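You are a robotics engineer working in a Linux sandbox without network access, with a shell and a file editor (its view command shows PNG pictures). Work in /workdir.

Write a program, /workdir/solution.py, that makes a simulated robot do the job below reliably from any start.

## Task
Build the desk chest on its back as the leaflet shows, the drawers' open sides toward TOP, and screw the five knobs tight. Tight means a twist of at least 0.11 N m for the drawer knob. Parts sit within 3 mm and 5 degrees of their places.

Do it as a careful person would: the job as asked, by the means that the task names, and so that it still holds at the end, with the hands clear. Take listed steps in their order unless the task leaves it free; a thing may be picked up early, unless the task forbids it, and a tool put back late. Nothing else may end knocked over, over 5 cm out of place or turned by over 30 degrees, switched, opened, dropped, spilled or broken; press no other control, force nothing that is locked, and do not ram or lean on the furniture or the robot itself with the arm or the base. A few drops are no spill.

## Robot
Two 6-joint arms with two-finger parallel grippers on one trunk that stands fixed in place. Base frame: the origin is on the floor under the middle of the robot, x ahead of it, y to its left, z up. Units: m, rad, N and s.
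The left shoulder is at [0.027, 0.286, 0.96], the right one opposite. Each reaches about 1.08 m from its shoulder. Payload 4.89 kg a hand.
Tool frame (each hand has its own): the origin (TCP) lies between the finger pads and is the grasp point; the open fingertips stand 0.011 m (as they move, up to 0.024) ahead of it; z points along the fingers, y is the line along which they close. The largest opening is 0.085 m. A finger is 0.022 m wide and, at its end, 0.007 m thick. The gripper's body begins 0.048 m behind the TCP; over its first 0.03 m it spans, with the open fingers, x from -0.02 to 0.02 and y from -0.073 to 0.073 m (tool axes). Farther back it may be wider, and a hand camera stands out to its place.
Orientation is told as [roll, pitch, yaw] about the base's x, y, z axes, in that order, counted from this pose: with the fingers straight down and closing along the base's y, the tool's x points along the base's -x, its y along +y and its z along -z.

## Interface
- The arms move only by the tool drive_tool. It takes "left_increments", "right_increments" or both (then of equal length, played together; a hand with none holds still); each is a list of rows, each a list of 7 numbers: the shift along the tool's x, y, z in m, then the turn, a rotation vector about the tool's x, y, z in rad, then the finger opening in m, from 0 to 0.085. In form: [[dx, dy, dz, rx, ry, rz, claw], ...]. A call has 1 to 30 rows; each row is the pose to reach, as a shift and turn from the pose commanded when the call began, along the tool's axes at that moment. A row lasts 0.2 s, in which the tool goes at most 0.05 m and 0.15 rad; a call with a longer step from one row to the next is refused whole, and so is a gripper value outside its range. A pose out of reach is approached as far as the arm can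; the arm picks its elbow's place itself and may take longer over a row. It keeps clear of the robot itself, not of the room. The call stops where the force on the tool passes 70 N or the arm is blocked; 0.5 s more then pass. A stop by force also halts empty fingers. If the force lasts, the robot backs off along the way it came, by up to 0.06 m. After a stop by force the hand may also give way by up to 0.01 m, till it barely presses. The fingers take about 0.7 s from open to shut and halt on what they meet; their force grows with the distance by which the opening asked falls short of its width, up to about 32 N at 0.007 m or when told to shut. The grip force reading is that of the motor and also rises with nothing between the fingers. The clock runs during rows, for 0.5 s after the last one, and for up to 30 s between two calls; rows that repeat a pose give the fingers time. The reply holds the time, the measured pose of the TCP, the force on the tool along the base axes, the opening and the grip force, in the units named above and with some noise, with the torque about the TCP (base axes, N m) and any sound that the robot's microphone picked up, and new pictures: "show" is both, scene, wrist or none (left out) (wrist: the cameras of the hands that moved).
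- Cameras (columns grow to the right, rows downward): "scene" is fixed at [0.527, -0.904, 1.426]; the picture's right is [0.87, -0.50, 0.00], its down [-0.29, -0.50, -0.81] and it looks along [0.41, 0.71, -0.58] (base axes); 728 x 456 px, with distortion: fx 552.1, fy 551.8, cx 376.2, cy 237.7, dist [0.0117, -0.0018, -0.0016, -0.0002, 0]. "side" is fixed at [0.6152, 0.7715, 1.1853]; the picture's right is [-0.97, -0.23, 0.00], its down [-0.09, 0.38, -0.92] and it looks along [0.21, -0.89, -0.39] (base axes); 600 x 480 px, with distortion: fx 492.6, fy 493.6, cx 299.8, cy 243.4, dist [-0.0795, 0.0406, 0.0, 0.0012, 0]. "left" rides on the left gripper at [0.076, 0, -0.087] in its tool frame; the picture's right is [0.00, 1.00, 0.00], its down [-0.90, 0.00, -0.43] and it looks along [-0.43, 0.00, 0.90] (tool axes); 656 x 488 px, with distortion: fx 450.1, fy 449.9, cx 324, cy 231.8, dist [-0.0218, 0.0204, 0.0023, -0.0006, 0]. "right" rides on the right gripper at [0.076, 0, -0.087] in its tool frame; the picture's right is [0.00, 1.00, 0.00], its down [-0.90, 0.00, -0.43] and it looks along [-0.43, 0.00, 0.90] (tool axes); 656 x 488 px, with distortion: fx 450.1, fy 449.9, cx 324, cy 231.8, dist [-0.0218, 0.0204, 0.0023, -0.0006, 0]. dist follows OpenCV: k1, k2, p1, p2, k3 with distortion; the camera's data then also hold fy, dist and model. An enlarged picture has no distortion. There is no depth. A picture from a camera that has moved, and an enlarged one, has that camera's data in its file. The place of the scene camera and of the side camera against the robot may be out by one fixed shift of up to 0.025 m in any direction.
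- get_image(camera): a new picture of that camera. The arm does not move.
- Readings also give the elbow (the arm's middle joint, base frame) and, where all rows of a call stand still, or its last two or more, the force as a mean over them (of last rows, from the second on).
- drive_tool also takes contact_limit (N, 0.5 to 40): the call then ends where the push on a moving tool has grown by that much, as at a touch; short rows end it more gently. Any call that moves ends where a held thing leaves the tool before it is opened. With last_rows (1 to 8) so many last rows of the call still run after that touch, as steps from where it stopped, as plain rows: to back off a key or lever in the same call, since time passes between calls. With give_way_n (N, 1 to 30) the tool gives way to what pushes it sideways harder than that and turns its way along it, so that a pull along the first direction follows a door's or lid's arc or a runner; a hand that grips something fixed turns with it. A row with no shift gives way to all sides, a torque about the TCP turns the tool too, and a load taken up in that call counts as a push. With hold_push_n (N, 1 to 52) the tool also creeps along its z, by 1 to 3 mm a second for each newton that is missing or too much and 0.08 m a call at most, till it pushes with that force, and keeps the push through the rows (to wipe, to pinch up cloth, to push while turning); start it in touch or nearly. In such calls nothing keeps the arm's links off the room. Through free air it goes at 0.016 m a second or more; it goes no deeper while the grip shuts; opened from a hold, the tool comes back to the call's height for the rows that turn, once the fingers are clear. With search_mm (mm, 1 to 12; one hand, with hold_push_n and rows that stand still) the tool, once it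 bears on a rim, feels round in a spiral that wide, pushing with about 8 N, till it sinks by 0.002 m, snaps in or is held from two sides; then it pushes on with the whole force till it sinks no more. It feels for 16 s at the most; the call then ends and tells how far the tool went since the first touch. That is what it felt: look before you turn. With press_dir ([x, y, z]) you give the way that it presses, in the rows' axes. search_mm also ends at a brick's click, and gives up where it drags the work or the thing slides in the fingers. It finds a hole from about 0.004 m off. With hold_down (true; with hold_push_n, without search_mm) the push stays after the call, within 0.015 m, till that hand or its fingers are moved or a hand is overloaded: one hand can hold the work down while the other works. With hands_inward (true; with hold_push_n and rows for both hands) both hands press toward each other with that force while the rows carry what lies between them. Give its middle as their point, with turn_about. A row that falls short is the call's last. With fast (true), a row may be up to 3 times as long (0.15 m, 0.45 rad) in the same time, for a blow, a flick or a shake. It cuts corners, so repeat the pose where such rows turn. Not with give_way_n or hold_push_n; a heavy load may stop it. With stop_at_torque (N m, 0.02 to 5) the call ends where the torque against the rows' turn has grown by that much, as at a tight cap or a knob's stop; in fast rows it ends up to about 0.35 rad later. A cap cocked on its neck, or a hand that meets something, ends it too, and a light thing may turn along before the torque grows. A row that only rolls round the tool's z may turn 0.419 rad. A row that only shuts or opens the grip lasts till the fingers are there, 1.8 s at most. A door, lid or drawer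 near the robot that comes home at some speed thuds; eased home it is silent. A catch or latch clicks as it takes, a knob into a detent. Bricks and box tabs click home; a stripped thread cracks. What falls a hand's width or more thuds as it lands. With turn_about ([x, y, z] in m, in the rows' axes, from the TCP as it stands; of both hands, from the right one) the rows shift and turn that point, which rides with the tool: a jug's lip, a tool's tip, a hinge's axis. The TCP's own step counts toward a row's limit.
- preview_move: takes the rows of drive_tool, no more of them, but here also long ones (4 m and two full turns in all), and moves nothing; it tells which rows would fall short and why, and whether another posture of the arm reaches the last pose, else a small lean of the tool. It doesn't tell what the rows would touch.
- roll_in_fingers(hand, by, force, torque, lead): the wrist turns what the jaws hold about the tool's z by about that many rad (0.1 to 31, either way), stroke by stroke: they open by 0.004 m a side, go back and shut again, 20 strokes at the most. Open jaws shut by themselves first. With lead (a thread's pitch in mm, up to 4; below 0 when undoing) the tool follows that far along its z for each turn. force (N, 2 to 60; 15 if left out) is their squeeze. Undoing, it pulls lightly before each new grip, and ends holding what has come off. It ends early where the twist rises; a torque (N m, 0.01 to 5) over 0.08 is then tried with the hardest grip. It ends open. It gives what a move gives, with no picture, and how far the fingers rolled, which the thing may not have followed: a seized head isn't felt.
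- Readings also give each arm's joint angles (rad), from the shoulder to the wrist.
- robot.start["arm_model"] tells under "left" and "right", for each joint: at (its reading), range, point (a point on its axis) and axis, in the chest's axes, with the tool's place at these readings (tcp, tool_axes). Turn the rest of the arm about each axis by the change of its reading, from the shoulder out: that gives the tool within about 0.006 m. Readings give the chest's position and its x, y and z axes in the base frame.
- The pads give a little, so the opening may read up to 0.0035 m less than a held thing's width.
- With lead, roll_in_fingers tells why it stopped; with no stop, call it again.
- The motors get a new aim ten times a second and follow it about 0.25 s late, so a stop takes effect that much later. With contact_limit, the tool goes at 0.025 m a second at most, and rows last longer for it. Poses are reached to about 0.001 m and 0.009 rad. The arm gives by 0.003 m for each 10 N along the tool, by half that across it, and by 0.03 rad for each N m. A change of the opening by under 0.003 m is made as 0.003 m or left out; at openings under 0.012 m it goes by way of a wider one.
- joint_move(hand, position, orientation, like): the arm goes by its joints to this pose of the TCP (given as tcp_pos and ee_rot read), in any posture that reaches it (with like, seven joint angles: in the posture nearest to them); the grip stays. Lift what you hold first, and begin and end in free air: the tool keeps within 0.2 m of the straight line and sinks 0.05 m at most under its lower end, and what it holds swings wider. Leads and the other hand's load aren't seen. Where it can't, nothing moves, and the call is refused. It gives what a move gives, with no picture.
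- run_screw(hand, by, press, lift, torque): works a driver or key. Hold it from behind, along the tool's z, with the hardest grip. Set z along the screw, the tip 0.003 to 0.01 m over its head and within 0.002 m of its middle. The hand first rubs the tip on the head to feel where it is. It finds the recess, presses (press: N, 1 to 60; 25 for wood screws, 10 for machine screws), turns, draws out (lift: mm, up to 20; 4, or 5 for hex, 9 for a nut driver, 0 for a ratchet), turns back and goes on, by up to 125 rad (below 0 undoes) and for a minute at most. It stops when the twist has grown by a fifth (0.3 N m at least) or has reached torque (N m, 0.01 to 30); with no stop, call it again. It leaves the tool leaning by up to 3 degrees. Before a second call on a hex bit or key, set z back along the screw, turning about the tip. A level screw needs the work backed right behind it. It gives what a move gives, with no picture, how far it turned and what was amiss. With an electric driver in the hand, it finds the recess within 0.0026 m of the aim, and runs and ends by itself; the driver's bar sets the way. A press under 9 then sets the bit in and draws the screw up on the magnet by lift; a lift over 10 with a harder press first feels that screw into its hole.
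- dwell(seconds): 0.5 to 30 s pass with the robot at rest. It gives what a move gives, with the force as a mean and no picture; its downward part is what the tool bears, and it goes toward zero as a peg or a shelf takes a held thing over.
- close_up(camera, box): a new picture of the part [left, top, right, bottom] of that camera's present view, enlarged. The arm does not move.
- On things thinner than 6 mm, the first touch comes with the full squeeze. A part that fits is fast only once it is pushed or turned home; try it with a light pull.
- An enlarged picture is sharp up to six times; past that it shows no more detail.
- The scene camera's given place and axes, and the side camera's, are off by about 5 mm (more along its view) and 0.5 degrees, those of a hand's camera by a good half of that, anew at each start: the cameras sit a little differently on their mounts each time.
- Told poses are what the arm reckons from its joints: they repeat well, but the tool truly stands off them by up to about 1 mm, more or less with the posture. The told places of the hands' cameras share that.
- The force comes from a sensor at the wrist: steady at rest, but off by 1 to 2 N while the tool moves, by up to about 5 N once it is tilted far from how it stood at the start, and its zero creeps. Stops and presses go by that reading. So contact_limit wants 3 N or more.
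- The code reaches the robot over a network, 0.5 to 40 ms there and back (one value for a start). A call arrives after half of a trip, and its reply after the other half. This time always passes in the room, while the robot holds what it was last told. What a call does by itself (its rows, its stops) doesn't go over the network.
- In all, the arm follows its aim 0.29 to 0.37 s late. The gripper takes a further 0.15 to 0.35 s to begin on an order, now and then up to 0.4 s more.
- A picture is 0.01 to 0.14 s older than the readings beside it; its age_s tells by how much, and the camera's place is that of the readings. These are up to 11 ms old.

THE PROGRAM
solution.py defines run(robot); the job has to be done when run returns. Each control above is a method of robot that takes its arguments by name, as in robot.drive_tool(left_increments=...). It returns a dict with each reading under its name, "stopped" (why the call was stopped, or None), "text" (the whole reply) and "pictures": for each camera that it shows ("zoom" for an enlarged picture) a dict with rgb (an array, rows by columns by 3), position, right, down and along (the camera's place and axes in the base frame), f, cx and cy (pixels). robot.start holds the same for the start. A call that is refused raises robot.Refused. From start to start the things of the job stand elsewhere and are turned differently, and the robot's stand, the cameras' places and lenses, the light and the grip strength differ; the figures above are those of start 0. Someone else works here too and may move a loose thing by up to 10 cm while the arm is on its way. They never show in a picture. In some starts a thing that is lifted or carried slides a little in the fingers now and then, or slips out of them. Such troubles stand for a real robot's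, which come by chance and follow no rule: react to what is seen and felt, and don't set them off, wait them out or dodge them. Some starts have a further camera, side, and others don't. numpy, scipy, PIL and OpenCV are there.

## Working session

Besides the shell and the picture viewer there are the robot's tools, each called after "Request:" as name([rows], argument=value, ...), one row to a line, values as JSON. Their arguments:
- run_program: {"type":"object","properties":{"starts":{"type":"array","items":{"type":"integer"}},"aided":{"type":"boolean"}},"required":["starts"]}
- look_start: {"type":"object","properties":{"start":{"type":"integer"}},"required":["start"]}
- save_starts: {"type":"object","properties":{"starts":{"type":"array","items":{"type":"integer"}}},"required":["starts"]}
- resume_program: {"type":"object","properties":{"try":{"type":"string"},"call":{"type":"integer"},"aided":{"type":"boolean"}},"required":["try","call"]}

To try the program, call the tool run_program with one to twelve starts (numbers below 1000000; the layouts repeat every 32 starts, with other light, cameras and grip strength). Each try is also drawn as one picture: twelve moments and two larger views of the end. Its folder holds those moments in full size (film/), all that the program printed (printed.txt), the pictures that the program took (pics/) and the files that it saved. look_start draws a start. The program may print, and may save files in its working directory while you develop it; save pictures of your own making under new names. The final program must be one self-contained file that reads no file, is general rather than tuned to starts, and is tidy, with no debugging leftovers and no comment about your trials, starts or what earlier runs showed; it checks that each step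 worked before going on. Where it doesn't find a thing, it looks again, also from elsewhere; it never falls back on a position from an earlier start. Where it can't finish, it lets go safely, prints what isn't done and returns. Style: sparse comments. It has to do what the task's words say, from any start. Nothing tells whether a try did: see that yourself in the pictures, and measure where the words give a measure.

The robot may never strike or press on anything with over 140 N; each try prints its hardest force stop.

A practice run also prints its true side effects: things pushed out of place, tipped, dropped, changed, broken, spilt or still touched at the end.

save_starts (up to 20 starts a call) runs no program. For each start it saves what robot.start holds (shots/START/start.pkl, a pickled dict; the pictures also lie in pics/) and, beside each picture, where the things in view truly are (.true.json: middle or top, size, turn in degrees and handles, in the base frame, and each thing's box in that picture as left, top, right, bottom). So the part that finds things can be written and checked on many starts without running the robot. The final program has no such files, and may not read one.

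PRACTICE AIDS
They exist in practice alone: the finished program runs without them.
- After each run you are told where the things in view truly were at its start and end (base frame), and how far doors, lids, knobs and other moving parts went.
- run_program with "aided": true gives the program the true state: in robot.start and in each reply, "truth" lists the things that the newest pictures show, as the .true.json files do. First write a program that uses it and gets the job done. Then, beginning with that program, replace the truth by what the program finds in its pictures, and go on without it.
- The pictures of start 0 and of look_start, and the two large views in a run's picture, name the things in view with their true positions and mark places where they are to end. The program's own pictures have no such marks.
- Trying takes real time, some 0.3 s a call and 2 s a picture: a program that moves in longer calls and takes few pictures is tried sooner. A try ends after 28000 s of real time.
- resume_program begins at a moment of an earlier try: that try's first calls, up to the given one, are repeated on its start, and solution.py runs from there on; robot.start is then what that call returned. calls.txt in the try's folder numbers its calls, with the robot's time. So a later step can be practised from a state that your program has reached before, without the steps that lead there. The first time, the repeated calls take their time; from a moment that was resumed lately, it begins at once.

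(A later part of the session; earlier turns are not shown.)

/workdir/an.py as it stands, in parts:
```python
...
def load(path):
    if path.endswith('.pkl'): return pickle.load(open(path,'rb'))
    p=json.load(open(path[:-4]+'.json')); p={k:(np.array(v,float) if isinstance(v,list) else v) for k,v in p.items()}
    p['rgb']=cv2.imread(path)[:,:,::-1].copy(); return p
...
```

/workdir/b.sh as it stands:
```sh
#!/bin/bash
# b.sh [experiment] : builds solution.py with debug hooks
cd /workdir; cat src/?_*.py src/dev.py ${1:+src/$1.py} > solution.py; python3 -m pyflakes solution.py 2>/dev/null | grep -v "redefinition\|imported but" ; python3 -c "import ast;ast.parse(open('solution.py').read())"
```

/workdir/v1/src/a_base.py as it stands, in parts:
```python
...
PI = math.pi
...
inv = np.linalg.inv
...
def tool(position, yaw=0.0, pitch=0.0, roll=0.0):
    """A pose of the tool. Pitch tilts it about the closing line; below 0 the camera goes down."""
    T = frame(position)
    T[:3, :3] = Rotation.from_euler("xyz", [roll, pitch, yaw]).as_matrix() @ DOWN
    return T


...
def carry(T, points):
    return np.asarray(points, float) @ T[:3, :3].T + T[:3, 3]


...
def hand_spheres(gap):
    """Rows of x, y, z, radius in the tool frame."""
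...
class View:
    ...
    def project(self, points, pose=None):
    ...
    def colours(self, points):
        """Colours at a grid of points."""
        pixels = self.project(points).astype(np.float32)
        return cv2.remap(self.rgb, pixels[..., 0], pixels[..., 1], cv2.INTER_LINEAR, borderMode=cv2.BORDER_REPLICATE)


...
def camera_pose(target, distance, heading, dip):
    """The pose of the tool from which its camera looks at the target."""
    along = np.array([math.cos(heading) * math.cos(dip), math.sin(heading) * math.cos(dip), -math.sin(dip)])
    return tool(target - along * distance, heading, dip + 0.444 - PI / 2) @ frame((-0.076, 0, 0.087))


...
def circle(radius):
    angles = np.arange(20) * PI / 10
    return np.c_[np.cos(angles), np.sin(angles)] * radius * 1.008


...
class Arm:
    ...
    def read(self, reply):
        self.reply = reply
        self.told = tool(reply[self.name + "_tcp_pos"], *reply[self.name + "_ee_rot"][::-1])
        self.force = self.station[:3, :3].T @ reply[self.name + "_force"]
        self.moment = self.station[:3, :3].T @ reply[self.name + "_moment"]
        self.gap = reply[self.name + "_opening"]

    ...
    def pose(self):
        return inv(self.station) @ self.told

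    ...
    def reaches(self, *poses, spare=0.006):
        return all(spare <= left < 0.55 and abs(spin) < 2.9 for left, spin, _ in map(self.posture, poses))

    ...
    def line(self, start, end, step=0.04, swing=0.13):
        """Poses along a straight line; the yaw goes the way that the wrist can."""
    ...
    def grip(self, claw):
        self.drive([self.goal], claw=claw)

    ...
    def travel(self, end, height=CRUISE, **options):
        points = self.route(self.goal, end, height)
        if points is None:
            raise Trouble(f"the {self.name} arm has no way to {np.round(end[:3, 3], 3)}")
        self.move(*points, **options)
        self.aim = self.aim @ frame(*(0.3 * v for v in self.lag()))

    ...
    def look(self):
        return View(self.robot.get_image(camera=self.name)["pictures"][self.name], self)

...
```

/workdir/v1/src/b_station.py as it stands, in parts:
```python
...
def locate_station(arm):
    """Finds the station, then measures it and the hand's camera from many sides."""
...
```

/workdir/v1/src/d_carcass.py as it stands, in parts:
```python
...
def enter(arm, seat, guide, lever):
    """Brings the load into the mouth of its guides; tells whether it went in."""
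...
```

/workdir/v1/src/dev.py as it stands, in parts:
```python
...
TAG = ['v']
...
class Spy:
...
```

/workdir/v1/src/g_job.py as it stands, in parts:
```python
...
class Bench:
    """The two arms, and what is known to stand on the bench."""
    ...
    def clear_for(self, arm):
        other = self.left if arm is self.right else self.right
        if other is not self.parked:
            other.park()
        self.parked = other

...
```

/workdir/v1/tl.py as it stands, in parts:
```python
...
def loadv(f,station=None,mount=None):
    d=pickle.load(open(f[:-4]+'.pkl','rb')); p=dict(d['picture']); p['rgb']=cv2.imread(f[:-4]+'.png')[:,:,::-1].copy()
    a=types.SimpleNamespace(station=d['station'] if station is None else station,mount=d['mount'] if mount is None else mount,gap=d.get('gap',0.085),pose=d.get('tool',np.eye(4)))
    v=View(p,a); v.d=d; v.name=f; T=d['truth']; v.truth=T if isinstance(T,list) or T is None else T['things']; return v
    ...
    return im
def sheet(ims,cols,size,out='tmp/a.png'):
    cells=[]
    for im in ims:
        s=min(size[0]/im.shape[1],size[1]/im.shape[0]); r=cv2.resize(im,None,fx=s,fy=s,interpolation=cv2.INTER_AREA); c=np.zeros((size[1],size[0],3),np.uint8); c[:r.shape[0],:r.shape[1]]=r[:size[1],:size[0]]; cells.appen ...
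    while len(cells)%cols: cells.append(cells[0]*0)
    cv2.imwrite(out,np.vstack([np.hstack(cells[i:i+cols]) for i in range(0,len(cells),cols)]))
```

```bash
cd /workdir && grep -n "" runs/026_start43/log.txt | sed -n '28,46p' | cut -c1-170; echo; grep -n -B6 "^T the fingers met" runs/026_start37/log.txt | cut -c1-200; echo;  grep -n "" runs/026_start45/log.txt | sed -n '30,125p' | awk '{$1=$1};1' | sed -E 's/\[ /[/g; s/ m0\.[0-9]+//' | cut -c1-150 | awk 'NR%1==0' | grep -v "stopped in row.*xx" | head -70
```

```text
28:  50 r t71 7 [-0.1297  0.3646  0.0883] [ 0.  -0.4 -0. ] e [-0.2 -0.4 -0.7 -3.5 -0.4  3.5] F [-0.7 -0.5  0.1] M [ 0.07 -0.1   0.03] g 0.0344 m0.031  
29:  51 r t72 1 [-0.1297  0.3647  0.088 ] [ 0.  -0.4 -0. ] e [-0.2 -0.3 -1.1 -2.6 -2.5  3.9] F [-0.9 -0.   0.3] M [ 0.11 -0.08  0.05] g 0.0141 m0.031  
30:  52 r t74 4 [-0.1293  0.3644  0.1062] [ 0.  -0.4 -0. ] e [ 0.2 -0.6 -0.8 -3.5 -0.4  3.5] F [-0.3 -0.4 -1.6] M [ 0.04 -0.03  0.02] g 0.0141 m0.029  
31:  53 r t75 4 [-0.1289  0.365   0.1991] [ 0.  -0.4 -0. ] e [ 0.6 -0.  -0.9 -3.5 -0.4  3.5] F [-0.3 -0.2 -1.8] M [ 0.03 -0.04  0.  ] g 0.0141 m0.013  
32:  54 r t79 17 [-0.02   -0.1242  0.1089] [-0.  -0.4 -0. ] e [ 0.2 -0.7 -0.3 -1.7 -0.  -4.7] F [-0.9 -0.8 -0.7] M [ 0.12 -0.06  0.06] g 0.0141 m0.214  
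33:  55 r t80 1 [-0.02   -0.1239  0.0973] [-0.  -0.4 -0. ] e [ 0.2 -0.4 -0.9 -1.7 -0.  -4.7] F [-0.3 -0.2 -1.2] M [ 0.02 -0.02  0.03] g 0.0141 m0.216  
34:  56 r t81 1 [-0.0209 -0.1235  0.0981] [ 0.  -0.4 -0. ] e [-0.7 -0.  -0.1 -1.7  2.   4.3] F [-0.5 -1.  -1.5] M [ 0.14 -0.05  0.06] g 0.0141 m0.216  
35:  57 r t82 4 [-0.0208 -0.1236  0.098 ] [ 0.  -0.4 -0. ] e [-0.6 -0.1 -0.2 -1.7  2.   4.3] F [-0.4 -0.7 -1.5] M [ 0.11 -0.03  0.05] g 0.0141 m0.216  
36:  58 r t84 6 [-0.0202 -0.1235  0.0943] [ 0.  -0.4 -0. ] e [-0.  -0.   2.1 -1.7  5.   4.3] F [0.6 0.  2.6] M [0.01 0.07 0.01] g 0.0141 m0.215  
37:  59 r t86 5 [-0.0201 -0.1233  0.0938] [ 0.01 -0.4   0.  ] e [0.1 0.2 3.6 0.1 4.  7. ] F [1.6 0.1 5.4] M [0.06 0.1  0.07] g 0.0141 m0.216  
38:  60 r t88 5 [-0.0201 -0.1232  0.0925] [ 0.01 -0.4   0.  ] e [0.1 0.3 4.3 0.2 2.  8. ] F [ 1.3 -0.1  6.6] M [0.04 0.05 0.12] g 0.0141 m0.216  
39:  61 r t89 3 [-0.021  -0.1232  0.099 ] [ 0.  -0.4 -0. ] e [-0.8  0.3 -0.2 -1.7  2.   4.3] F [-0.3 -0.3 -1.6] M [ 0.05 -0.06  0.  ] g 0.0141 m0.216  
40:  62 r t90 1 [-0.0188 -0.1228  0.0981] [ 0.  -0.4 -0. ] e [-0.1  0.7 -0.1 -1.7  2.   4.3] F [-0.3 -0.7 -1.7] M [ 0.08 -0.06  0.04] g 0.0141 m0.214  
41:  63 r t91 1 [-0.0188 -0.1241  0.0986] [ 0.  -0.4 -0. ] e [-0.1 -0.6  0.4 -1.7  2.   4.3] F [-0.2 -1.  -1.3] M [ 0.12 -0.02  0.05] g 0.0141 m0.214  
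42:  64 r t92 4 [-0.0188 -0.124   0.0986] [ 0.  -0.4 -0. ] e [-0.1 -0.5  0.3 -1.7  2.   4.3] F [-0.3 -1.  -1.4] M [ 0.13 -0.04  0.05] g 0.0141 m0.214  
43:  65 r t94 7 [-0.0193 -0.1238  0.0925] [-0.   -0.4   0.01] e [-0.6 -0.3  0.3  9.4 -2.   3.9] F [-0.6  2.  -0.4] M [0.17 0.02 0.07] g 0.0141 m0.217  
44:  66 r t96 5 [-0.0191 -0.1236  0.0923] [ 0.   -0.4   0.01] e [-0.4 -0.1  2.1  6.6  2.   3.8] F [-0.2  1.2  3.4] M [0.06 0.13 0.07] g 0.0141 m0.216  
45:  67 r t98 4 [-0.0191 -0.1234  0.0923] [ 0.   -0.4   0.01] e [-0.4  0.1  4.1  4.8  2.   3. ] F [-1.1  0.6  5.1] M [0.06 0.12 0.08] g 0.0141 m0.215  
46:  68 r t99 3 [-0.0193 -0.1238  0.0995] [-0.  -0.4  0. ] e [-0.6 -0.3  0.3  2.9 -0.   1.2] F [-0.4 -0.1 -1.4] M [ 0.   -0.06  0.  ] g 0.0141 m0.215  

87-  109 r t170 1 [ 0.0578 -0.0694  0.0772] [-1.56  0.81  0.01] e [ 0.3  0.5  2.8  6.5 -6.4  0.3] F [1.4 0.5 0.5] M [-0.12  0.13  0.26] g 0.0319 m0.021  
88-  110 r t171 2 [ 0.0579 -0.0696  0.1141] [-1.57  0.8  -0.  ] e [ 0.4  0.3 -0.3  2.5  1.2 -0.8] F [1.3 0.8 0. ] M [-0.11  0.1   0.24] g 0.0319 m0.017  
89-  111 r t175 18 [-0.3904 -0.4216  0.3   ] [-0.11 -0.    0.  ] e [-0.4  0.4  0.3  0.8 -3.1  0.5] F [ 0.1 -0.3 -0.3] M [0.03 0.02 0.  ] g 0.0319 m0.355  
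90-  112 l t179 16 [0.062  0.3195 0.1001] [1.57 0.3  0.  ] e [ 1.  -0.5 -1.9  0.   2.8 -4.2] F [ 0.8 -0.1  0.4] M [ 0.05  0.12 -0.03] g 0.0319 m0.013  
91-  113 l t182 7 [0.0625 0.3194 0.0723] [ 1.57  0.3  -0.01] e [ 1.5 -0.6  5.3  3.  -8.7 -2.6] F [0.1 0.4 1.4] M [0.03 0.03 0.01] g 0.0319 m0.018 stopped in row 7 (left hand): the force on the tool ch
92-  114 l t183 1 [0.0603 0.32   0.1008] [1.57 0.3  0.01] e [-0.7 -0.  -1.2 -2.  11.4 -2.8] F [0.4 0.4 0.1] M [-0.04  0.09 -0.01] g 0.0319 m0.012  
93:T the fingers met something on their way down

30: 52 l t71 1 [-0.1292 0.3651 0.0884] [-0. -0.5 -0. ] e [0.3 0. -0.6 -1.4 -2.9 -2. ] F [-0.5 0.1 0.4] M [-0. -0.13 0.03] g 0.0139
31: 53 l t72 4 [-0.129 0.3649 0.1061] [-0. -0.5 -0. ] e [0.5 -0.1 -0.9 -1.3 -0.9 -2. ] F [0.3 -0.3 -2.2] M [0.05 0.06 0.06] g 0.0139
32: 54 l t74 4 [-0.1294 0.3654 0.2002] [-0. -0.5 -0. ] e [0.1 0.4 0.2 -1.3 -0.9 -2. ] F [-0.1 0. -2.4] M [0.02 -0.01 0.02] g 0.0139
33: 55 l t77 16 [-0.0191 -0.1235 0.1088] [-0. -0.5 -0. ] e [0.6 -0. -0.6 -1.3 0. -2. ] F [-0.3 -0.2 -0.9] M [0.02 0.05 0.04] g 0.0139
34: 56 l t78 1 [-0.0193 -0.1235 0.0981] [-0. -0.5 0. ] e [0.4 -0. -0.3 0.5 2. -1. ] F [-0.3 0.4 -1.7] M [-0.04 0.01 0. ] g 0.0139
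35: 57 l t80 4 [-0.0193 -0.1234 0.0981] [-0. -0.5 0. ] e [0.4 0.1 -0.3 0.5 2. -1.1] F [-0.1 -0.1 -2. ] M [0.02 0.02 0.04] g 0.0139
36: 58 l t81 6 [-0.0191 -0.1232 0.0919] [-0. -0.5 0. ] e [0.6 0.3 -0.5 0.5 2. -1. ] F [-0.2 -0.2 -1.9] M [0.02 0.01 0.06] g 0.0139
37: 59 l t83 5 [-0.019 -0.1234 0.0905] [-0. -0.5 -0. ] e [0.7 0.1 0.1 -1.3 2. -2. ] F [0.1 0.3 -1.8] M [-0.06 0.06 0.01] g 0.0139
38: 60 l t84 2 [-0.0188 -0.1234 0.0889] [0. -0.5 -0. ] e [0.2 0.1 3.5 -1.3 -1. 0. ] F [-0.1 -0.3 3.8] M [0.06 0.06 0.08] g 0.0139
39: 61 l t85 1 [-0.0188 -0.1234 0.0889] [0. -0.5 0. ] e [0.2 0.1 1.4 0.5 -1. 0.9] F [-0.7 -0.3 2.3] M [0.08 -0.02 0.08] g 0.0139
40: 62 l t86 1 [-0.0188 -0.1234 0.0889] [0. -0.5 0. ] e [0.2 0.1 1.4 0.5 -0. 0.9] F [-0.3 -0.4 -0.3] M [0.05 -0.02 0.07] g 0.0343
41: 63 l t88 2 [-0.0184 -0.1235 0.127 ] [-0. -0.5 0. ] e [0.6 0. -0.5 0.5 -0. -1.1] F [-0.8 -0.2 -0.5] M [-0. -0.09 0.04] g 0.0343
42: 64 l t92 18 [-0.1092 0.4199 0.1241] [-0. -0.1 -0. ] e [0.3 -0.1 0.1 -1.5 1.1 -2.2] F [0.1 -0.4 0.1] M [0.06 0.04 0.02] g 0.0343
43: 65 l t94 8 [-0.1099 0.4203 0.0885] [-0. -0.1 -0. ] e [-0.4 0.3 -0.5 -1.5 2.1 -3.2] F [0.4 -0. -0.2] M [0. 0.07 0.02] g 0.0343
44: 66 l t95 1 [-0.11 0.4203 0.0885] [-0. -0.1 -0. ] e [-0.6 0.3 -0.5 -1.5 1.1 -1.2] F [0.5 -0.3 0.2] M [0. 0.08 0.03] g 0.0139
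45: 67 l t97 4 [-0.1096 0.4202 0.1069] [-0. -0.1 -0. ] e [-0.1 0.2 -0.1 -1.5 2.1 -3.2] F [0.4 -1.1 -2.4] M [0.16 0.06 0.02] g 0.0139
46: 68 l t98 4 [-0.1095 0.4201 0.2001] [-0. -0.1 -0. ] e [-0. 0.1 0.1 -1.5 2.1 -3.2] F [0.2 -0.1 -1.8] M [0.02 0.03 0.01] g 0.0139
47: 69 l t101 12 [-0. 0.1235 0.1095] [-0. -0.1 -0. ] e [0.4 0. -0. -1.5 -1. -3.2] F [0.2 0.2 -1.6] M [-0.03 0.04 0.02] g 0.0139
48: 70 l t102 1 [-0.0002 0.1238 0.0986] [-0. -0.1 -0. ] e [0.2 0.3 0.1 -1.5 -1. -3.2] F [-0. -0.2 -1.3] M [0.04 0.01 0.02] g 0.0139
49: 71 l t104 4 [-0.0002 0.1237 0.0984] [-0. -0.1 -0. ] e [0.2 0.3 -0.2 -1.6 -0. -2.2] F [0.1 0.2 -1.3] M [-0.03 0.02 0.01] g 0.0139
50: 72 l t106 7 [0.0002 0.1237 0.0925] [-0. -0.1 -0. ] e [0.6 0.2 -0. -1.5 0. -2.2] F [0.5 -0.4 -1.7] M [0.07 0.07 0.03] g 0.0139
51: 73 l t107 4 [0.0002 0.1237 0.0899] [-0. -0.1 -0. ] e [0.6 0.2 -0.6 -1.5 -0. -1.2] F [0.3 -0.9 -1.7] M [0.08 0.05 0.05] g 0.0139
52: 74 l t108 1 [0.0001 0.1236 0.0891] [-0. -0.1 -0. ] e [0.5 0.1 3.6 -1.5 -1. -3.2] F [-1.1 -0.2 5.3] M [0.1 0.14 0.04] g 0.0139
53: 75 l t109 1 [0.0002 0.1235 0.0891] [-0. -0.1 0. ] e [0.6 0.1 1.6 0.4 -1. -3. ] F [-1.4 0.1 3.6] M [0.09 0.05 0.03] g 0.0139
54: 76 l t110 1 [0.0002 0.1235 0.0891] [-0. -0.1 -0. ] e [0.6 0.1 1.6 -1.6 -1. -3.2] F [0.2 -0.3 0.1] M [0.04 0.04 0.03] g 0.0343
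55: 77 l t111 2 [-0.0006 0.1237 0.127 ] [-0. -0.1 -0. ] e [-0.2 0.2 -0.5 -1.6 -1. -3.2] F [0.5 -0.4 -0.7] M [0.06 0.06 0.01] g 0.0343
56: 78 l t116 19 [0.0085 0.3449 0.102 ] [1.54 0.6 -0.06] e [-0.5 -0.1 -0. 1.5 -3.6 0.9] F [0.7 -0. -1.3] M [-0.09 0.07 -0.05] g 0.0317
57: 79 l t118 8 [0.0088 0.3453 0.067 ] [1.54 0.6 -0.06] e [-0.2 0.3 -0. 1.5 -3.6 0.9] F [0.4 0.8 -0.2] M [-0.09 0.03 -0.02] g 0.0317
58: 80 l t120 1 [0.0086 0.3453 0.0669] [1.54 0.6 -0.06] e [-0.4 0.3 -0.1 1.6 -2. -0.2] F [-0.1 1. -0.5] M [-0.15 0.12 -0.05] g 0.012
59: 81 l t121 4 [0.0086 0.3451 0.0855] [1.54 0.6 -0.06] e [-0.1 0.1 0.5 2.5 -3.6 0.9] F [0.7 0.3 -2.9] M [-0.09 0.06 -0.04] g 0.012
60: 82 l t123 4 [-0.0177 0.3452 0.1995] [1.54 0.6 -0.05] e [-0.7 0.2 -0.5 -0.2 7.2 2.5] F [0.2 0.1 -3.6] M [-0.11 -0.01 -0.01] g 0.012
61: 83 l t125 10 [0.0579 0.0259 0.1724] [1.58 0.6 0. ] e [0.4 0.6 -0.6 -0.1 1.8 6.1] F [0.3 0.6 -2.6] M [-0.08 0.02 -0.01] g 0.012
62: 84 l t126 1 [0.058 0.0254 0.162 ] [1.58 0.6 0. ] e [0.5 0.1 0. -1.1 0.1 6.2] F [0.1 0.9 -2. ] M [-0.06 0. 0.01] g 0.012
63: 85 l t127 1 [0.058 0.0252 0.161 ] [1.57 0.6 0. ] e [0.5 -0.1 -1. -0.1 1.8 -1.9] F [0.4 0.5 -2.5] M [-0.06 0.01 -0.02] g 0.012
64: 86 l t128 1 [0.0573 0.0256 0.1624] [1.57 0.6 0. ] e [-0.2 0.3 0.4 -0.1 0.1 -2.8] F [0.4 0.6 -2.6] M [-0.08 0.01 -0.02] g 0.012
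65: 87 l t129 4 [0.0572 0.0255 0.1623] [1.57 0.6 0. ] e [-0.3 0.3 0.4 -0.1 0.1 -2.8] F [0.3 0.7 -2.9] M [-0.11 0. -0.01] g 0.012
66: 88 l t131 6 [0.0572 0.0254 0.1571] [1.57 0.6 0. ] e [-0.3 0. 1.1 -1.1 0.1 -2.8] F [0.8 0.8 -1.5] M [-0.21 0.07 -0.06] g 0.012
67: 89 l t133 5 [0.0574 0.0257 0.1566] [1.57 0.6 -0. ] e [-0.1 0.3 2.6 -5.1 -0.7 -5.3] F [1.8 1.3 1.8] M [-0.3 0.04 -0.16] g 0.012
68: 90 l t134 5 [0.0578 0.0256 0.1527] [1.56 0.6 -0. ] e [0.3 0.2 1.7 -6.1 -1.5 -5.7] F [1.5 1.1 -1.3] M [-0.4 -0.02 -0.11] g 0.012
69: 91 l t136 3 [0.0569 0.0255 0.1637] [1.57 0.6 0. ] e [-0.6 0.2 0.7 1.9 1.8 -3.9] F [0.7 0.7 -3.3] M [-0.15 0.05 -0.05] g 0.012
70: 92 l t136 1 [0.0581 0.0259 0.1623] [1.57 0.6 0. ] e [-0.9 0.6 0.3 -0.1 1.8 -1.9] F [0.6 0.5 -2.3] M [-0.05 0.05 -0.03] g 0.012
71: 93 l t137 1 [0.0592 0.0251 0.1622] [1.57 0.6 0. ] e [0.2 -0.2 0.2 -0.1 0.1 -2.8] F [0.2 0.3 -2. ] M [-0.02 0.03 0. ] g 0.012
72: 94 l t138 4 [0.0592 0.0252 0.162 ] [1.57 0.6 0. ] e [0.2 -0.1 0. -0.1 1.7 -3.9] F [0.4 0.7 -2.1] M [-0.07 0.04 -0.01] g 0.012
73: 95 l t140 7 [0.0594 0.0252 0.1559] [1.57 0.6 0. ] e [0.4 -0.1 -0.1 -0.1 1.8 -1.9] F [0.1 0.8 -2.6] M [-0.08 0.05 0.02] g 0.012
74: 96 l t142 4 [0.0594 0.0248 0.1544] [1.57 0.6 0. ] e [0.4 -0.5 0.4 1.9 1.8 -1.9] F [0.5 0.4 -2.1] M [0. 0.06 -0.01] g 0.012
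75: 97 l t145 18 [0.06 0.0266 0.1115] [1.57 0.6 0. ] e [1. 1.2 42.5 -5.1 0.1 -0.8] F [-0.9 3.7 -4.1] M [-0.05 -0.02 -0. ] g 0.012 stopped in row 12 (l
76: 98 l t146 1 [0.0594 0.0251 0.1134] [1.57 0.59 -0.01] e [0.4 -0.3 0.9 8.9 -5.7 1.1] F [1.8 3.3 -3.2] M [0.02 0.07 0.01] g 0.012
77: 99 l t147 9 [0.0594 0.0266 0.1102] [1.57 0.6 -0.01] e [0.4 1.2 41.2 -1.1 -7.3 0.3] F [1.1 3. -1.6] M [-0.14 0. 0.04] g 0.012 stopped in row 4 (lef
78: 100 l t148 1 [0.059 0.0253 0.112 ] [1.57 0.59 -0. ] e [-0. -0.1 0.8 11.9 -2.4 1.9] F [2. 5.7 -1.1] M [0.06 -0.08 -0.01] g 0.012
79: 101 l t149 9 [0.0594 0.0263 0.11 ] [1.57 0.59 -0. ] e [0.4 0.9 41. 3.9 -4. -0. ] F [1. 2.3 -1.4] M [-0.22 0.08 -0.08] g 0.012 stopped in row 4 (le
80: 102 l t150 1 [0.0597 0.0261 0.1104] [1.57 0.59 -0. ] e [0.7 0.7 -0.6 5.9 -2.4 -1.1] F [1.3 3.5 -2.7] M [0.11 -0.08 -0.01] g 0.012
81: 103 l t151 1 [0.0595 0.0262 0.1106] [1.57 0.59 -0. ] e [0.5 0.8 -2.4 6.9 -1.5 0.3] F [1. 3.2 -4.7] M [0.1 -0.05 0.01] g 0.012
82: 104 l t152 1 [0.0593 0.0255 0.1123] [1.57 0.6 0. ] e [0.3 0.1 -0.7 -0.1 2.6 0.5] F [0.9 0.4 -1.3] M [-0.14 0.09 -0.06] g 0.0324
83: 105 l t153 2 [0.0594 0.0255 0.152 ] [1.57 0.6 0. ] e [0.4 0. -1. -0.1 2.6 0.5] F [0.9 0.1 -1.6] M [-0.14 0.1 -0.06] g 0.0324
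84: 106 l t157 13 [0.061 0.3199 0.1027] [1.57 0.1 0. ] e [-0. -0.1 0.7 -0.5 2.1 4. ] F [0.6 -0. -0. ] M [0. 0.09 0. ] g 0.0324
85: 107 l t159 8 [0.061 0.3203 0.0679] [1.57 0.1 -0. ] e [-0. 0.3 0.9 1.5 -1.9 4.4] F [0.1 0.3 2. ] M [0.01 -0.06 0.02] g 0.0324
86: 108 l t161 1 [0.0611 0.3204 0.0675] [1.57 0.1 -0. ] e [0.1 0.4 0.5 1.5 -3.9 4.6] F [0.5 -0.6 2. ] M [0.15 -0.05 -0. ] g 0.012
87: 109 l t162 4 [0.0608 0.3202 0.085 ] [1.57 0.1 -0. ] e [-0.2 0.2 -0. 1.5 -1.9 4.4] F [0.4 -0.4 -2.8] M [0.06 0.04 0.01] g 0.012
88: 110 l t164 5 [0.0006 0.3193 0.1996] [1.57 0.1 0. ] e [-0.4 -0.7 -0.4 1.5 0.1 4.2] F [-0. -0.2 -2.7] M [0.03 -0.01 0.01] g 0.012
89: 111 l t166 11 [-0.0688 -0.0001 0.1733] [1.57 0.1 -0. ] e [-0.3 -0.4 -0.5 0. -1.9 4.4] F [0.1 -0.5 -1.6] M [0.09 0.02 0.01] g 0.012
90: 112 l t167 1 [-0.0684 -0.0003 0.1618] [1.57 0.1 -0. ] e [0.1 -0.6 -1. -0. -1.9 -3.6] F [0.5 0.6 -2.1] M [-0.07 0.08 0.01] g 0.012
91: 113 l t168 1 [-0.0678 0.0008 0.1632] [1.57 0.1 -0. ] e [0.7 0.5 0.4 0. -1.9 4.4] F [0.8 0. -2.1] M [0.01 0.11 0.01] g 0.012
92: 114 l t169 1 [-0.069 0.0003 0.1626] [1.57 0.09 0.01] e [-0.5 -0. -0.2 5. 7.1 -3.5] F [0.4 -0.3 -1.9] M [0.05 0.06 0.01] g 0.012
93: 115 l t170 1 [-0.0693 0.0001 0.1633] [1.57 0.1 -0. ] e [-0.8 -0.2 0.5 0. -1.9 4.4] F [0.6 0.5 -2.3] M [-0.07 0.09 0.01] g 0.012
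94: 116 l t170 1 [-0.0677 0.0006 0.1625] [1.57 0.1 -0. ] e [0.8 0.3 -0.3 -0. -1.9 -4.6] F [0.3 0. -2.1] M [0. 0.04 0.01] g 0.012
95: 117 l t172 4 [-0.0677 0.0006 0.1626] [1.57 0.1 -0. ] e [0.8 0.2 -0.3 -0. -1.9 -4.6] F [0.2 -0.3 -2. ] M [0.04 0.02 0.01] g 0.012
96: 118 l t174 7 [-0.0675 0.0006 0.1577] [1.57 0.11 -0. ] e [1. 0.3 0.9 -7. -1.9 -4.6] F [0.8 0.8 0.5] M [-0.23 0.15 -0.03] g 0.012
97: 119 l t175 2 [-0.0675 0.0004 0.1631] [1.57 0.1 -0. ] e [1. 0.1 -0.7 -0. -0.9 -4.7] F [0.9 0.2 -2.2] M [-0.03 0.12 0. ] g 0.012
98: 120 l t176 1 [-0.0659 0.0004 0.1624] [1.57 0.1 0. ] e [1.1 0.1 -0.4 -0. 0.1 -4.8] F [0.9 -0.2 -1.7] M [0.04 0.13 0.02] g 0.012
99: 121 l t177 1 [-0.0674 0.0003 0.1632] [1.57 0.1 -0. ] e [-0.4 -0. 0.4 0. -1.9 4.4] F [1. -0.4 -2.2] M [0.06 0.14 0. ] g 0.012
```

View /workdir/runs/026_start45/film.png

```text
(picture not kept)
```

```bash
cd /workdir && cat > src/x7.py <<'P'
def run(robot):
    robot = Spy(robot); b = Bench(robot)
    for arm in b.arms:
        TAG[0] = 'cal'; b.clear_for(arm); locate_station(arm)
    l, r = b.arms
    p = np.array([-0.2, 0.12, 0.22])
    for yaw, claws in ((-PI / 2, (0.085, 0.06, 0.032, 0.012)), (0, (0.03,))):
        l.travel(tool(p, yaw))
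        T = camera_pose(p + (0, 0, 0.08), 0.36, PI / 2, 0.15)
        print(r.reaches(T)); r.travel(T, 0.25, hold=2)
        for c in claws:
            l.grip(c); TAG[0] = 'hand'; v = r.look(); pickle.dump((l.pose, l.gap), open(v.name + '.P', 'wb'))
P
./b.sh x7
```

```text
(no output)
```

Request:
run_program(starts=[1])

```text
start 1: the program ran to its end; ended at 74 s after 52 calls; force stops 0; side effects: none; picture: runs/027_start1/film.png
truly, at the start (base frame, m): chest side middle [0.739, 0.32, 0.789], turned 90.0 degrees; chest side middle [0.739, 0.265, 0.789], turned -90.0 degrees; chest top middle [0.91, 0.22, 0.787], turned -90.0 degrees; chest shelf middle [0.96, 0.22, 0.787], turned -90.0 degrees; chest floor middle [0.86, 0.22, 0.787], turned -90.0 degrees; drawer divider middle [0.785, 0.21, 0.786], turned -90.0 degrees; drawer divider middle [0.785, 0.158, 0.786], turned -90.0 degrees; drawer divider middle [0.785, 0.106, 0.786], turned -90.0 degrees; chest foot middle [0.69, 0.195, 0.787], turned -90.0 degrees; chest foot middle [0.69, 0.125, 0.787], turned -90.0 degrees; small drawer middle [0.693, -0.07, 0.787], turned 165.0 degrees; small drawer middle [0.651, -0.451, 0.787], turned -63.0 degrees; small drawer middle [0.858, -0.515, 0.787], turned 99.0 degrees; wide drawer middle [0.92, -0.416, 0.787], turned 11.0 degrees; wide drawer middle [1.019, -0.565, 0.787], turned 165.0 degrees; drawer knob middle [0.71, -0.202, 0.751], turned -125.0 degrees
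truly, at the end (base frame, m): chest side middle [0.739, 0.32, 0.789], turned 90.0 degrees; chest side middle [0.739, 0.265, 0.789], turned -90.0 degrees; chest top middle [0.91, 0.22, 0.787], turned -90.0 degrees; chest shelf middle [0.96, 0.22, 0.787], turned -90.0 degrees; chest floor middle [0.86, 0.22, 0.787], turned -90.0 degrees; drawer divider middle [0.785, 0.21, 0.786], turned -90.0 degrees; drawer divider middle [0.785, 0.158, 0.786], turned -90.0 degrees; drawer divider middle [0.785, 0.106, 0.786], turned -90.0 degrees; chest foot middle [0.69, 0.195, 0.787], turned -90.0 degrees; chest foot middle [0.69, 0.125, 0.787], turned -90.0 degrees; small drawer middle [0.693, -0.07, 0.787], turned 165.0 degrees; small drawer middle [0.651, -0.451, 0.787], turned -63.0 degrees; small drawer middle [0.858, -0.515, 0.787], turned 99.0 degrees; wide drawer middle [0.92, -0.416, 0.787], turned 11.0 degrees; wide drawer middle [1.019, -0.565, 0.787], turned 165.0 degrees; drawer knob middle [0.71, -0.202, 0.751], turned -125.0 degrees
True
True
```

```bash
cd /workdir && cat > tmp/h1.py <<'P'
exec(open('tl.py').read())
ims=[]
for f in sorted(glob.glob('runs/027_start1/*hand*.png')):
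    v=loadv(f); T,gap=pickle.load(open(f[:-4]+'.P','rb'))
    eye=carry(inv(T),v.pose[:3,3]); side=abs(eye[1])>abs(eye[0])
    u,z=np.meshgrid(np.arange(-0.12,0.12,0.0005) if side else np.arange(-0.085,0.085,0.0005),np.arange(-0.19,0.035,0.0005))
    g=np.stack([u,0*u,z],-1) if side else np.stack([0*u,u,z],-1)
    im=np.clip(255*(v.colours(carry(T,g))/255)**0.6,0,255).astype(np.uint8)[:,:,::-1].copy()
    for x,y,zz,r in hand_spheres(gap):
        cv2.circle(im,(int(((x if side else y)-u.min())*2000),int((zz+0.19)*2000)),int(r*2000),(0,255,0),1)
    for k in np.arange(-0.18,0.03,0.02): cv2.line(im,(0,int((k+.19)*2000)),(8,int((k+.19)*2000)),(0,0,255)); cv2.putText(im,'%d'%round(k*1000),(10,int((k+.19)*2000)+4),0,0.35,(0,0,255))
    ims.append(im)
a=np.hstack(ims[:3]); b=np.hstack(ims[3:]); b=np.pad(b,((0,0),(0,a.shape[1]-b.shape[1]),(0,0)))
cv2.imwrite('tmp/a.png',np.vstack([a,b]))
P
python3 tmp/h1.py
```

```text
(no output)
```

View /workdir/tmp/a.png

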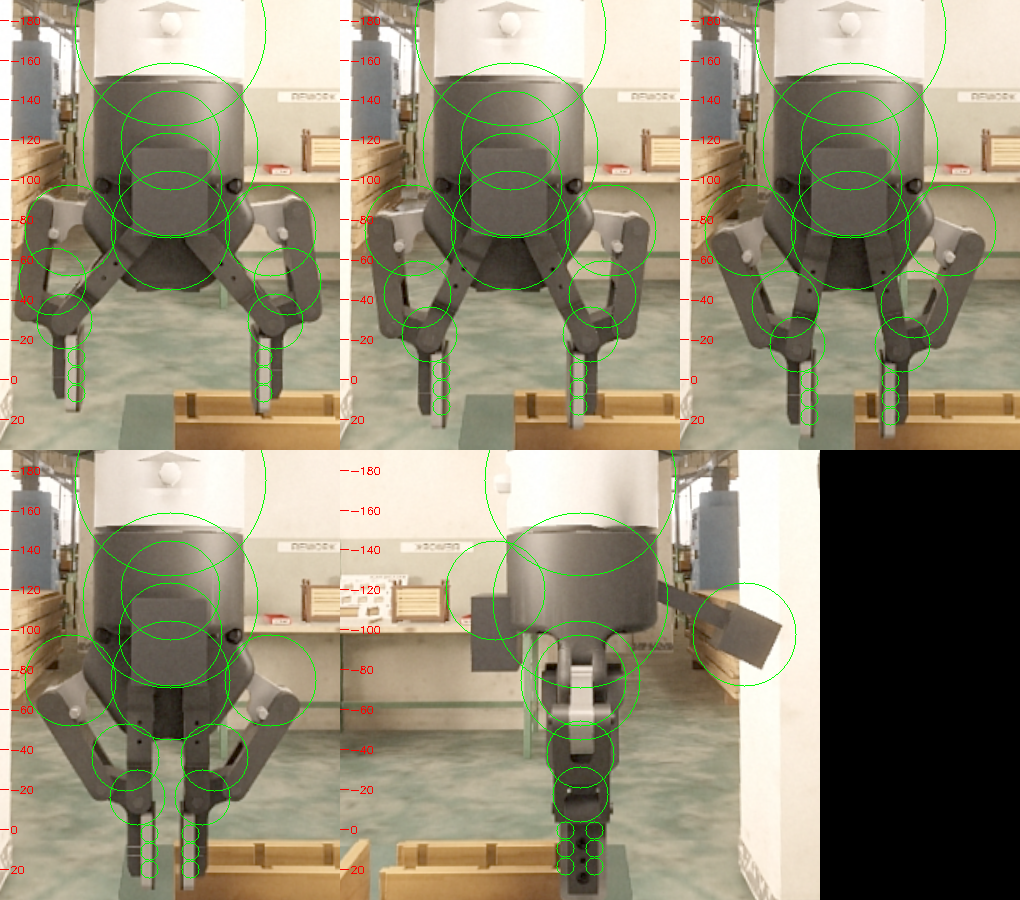

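```bash
cd /workdir
cat > tmp/m1.py <<'P'
exec(open('tl.py').read())
import re
kinds=sys.argv[1].split(','); ims=[]
for d in sorted(glob.glob('runs/026_start*')):
    for c in sorted(glob.glob(d+'/case*.pk')):
        k=re.search(r'case(\d+)',c)[1]; C=pickle.load(open(c,'rb'))
        if C['name'].split()[-1] not in kinds: continue
        fs=sorted(glob.glob(f'{d}/*_c{k}{C["name"].split()[-1]}_?.png')); v=loadv(fs[2]); p=v.project(C['p']).astype(int); r=int(sys.argv[2])
        im=np.pad(v.rgb,((r,r),(r,r),(0,0)))[p[1]:p[1]+2*r,p[0]:p[0]+2*r,::-1].astype(np.uint8).copy()
        im=cv2.resize(im,(200,200),interpolation=cv2.INTER_AREA); cv2.putText(im,d[-2:]+'/'+k+C['name'].split()[-1][:3],(2,14),0,0.5,(0,0,255),2); ims.append(im)
sheet(ims,7,(200,200),sys.argv[3])
P
python3 tmp/m1.py knob 90 tmp/a.png; python3 tmp/m1.py side,floor,top,shelf,divider,foot 170 tmp/b.png
```

```text
(no output)
```

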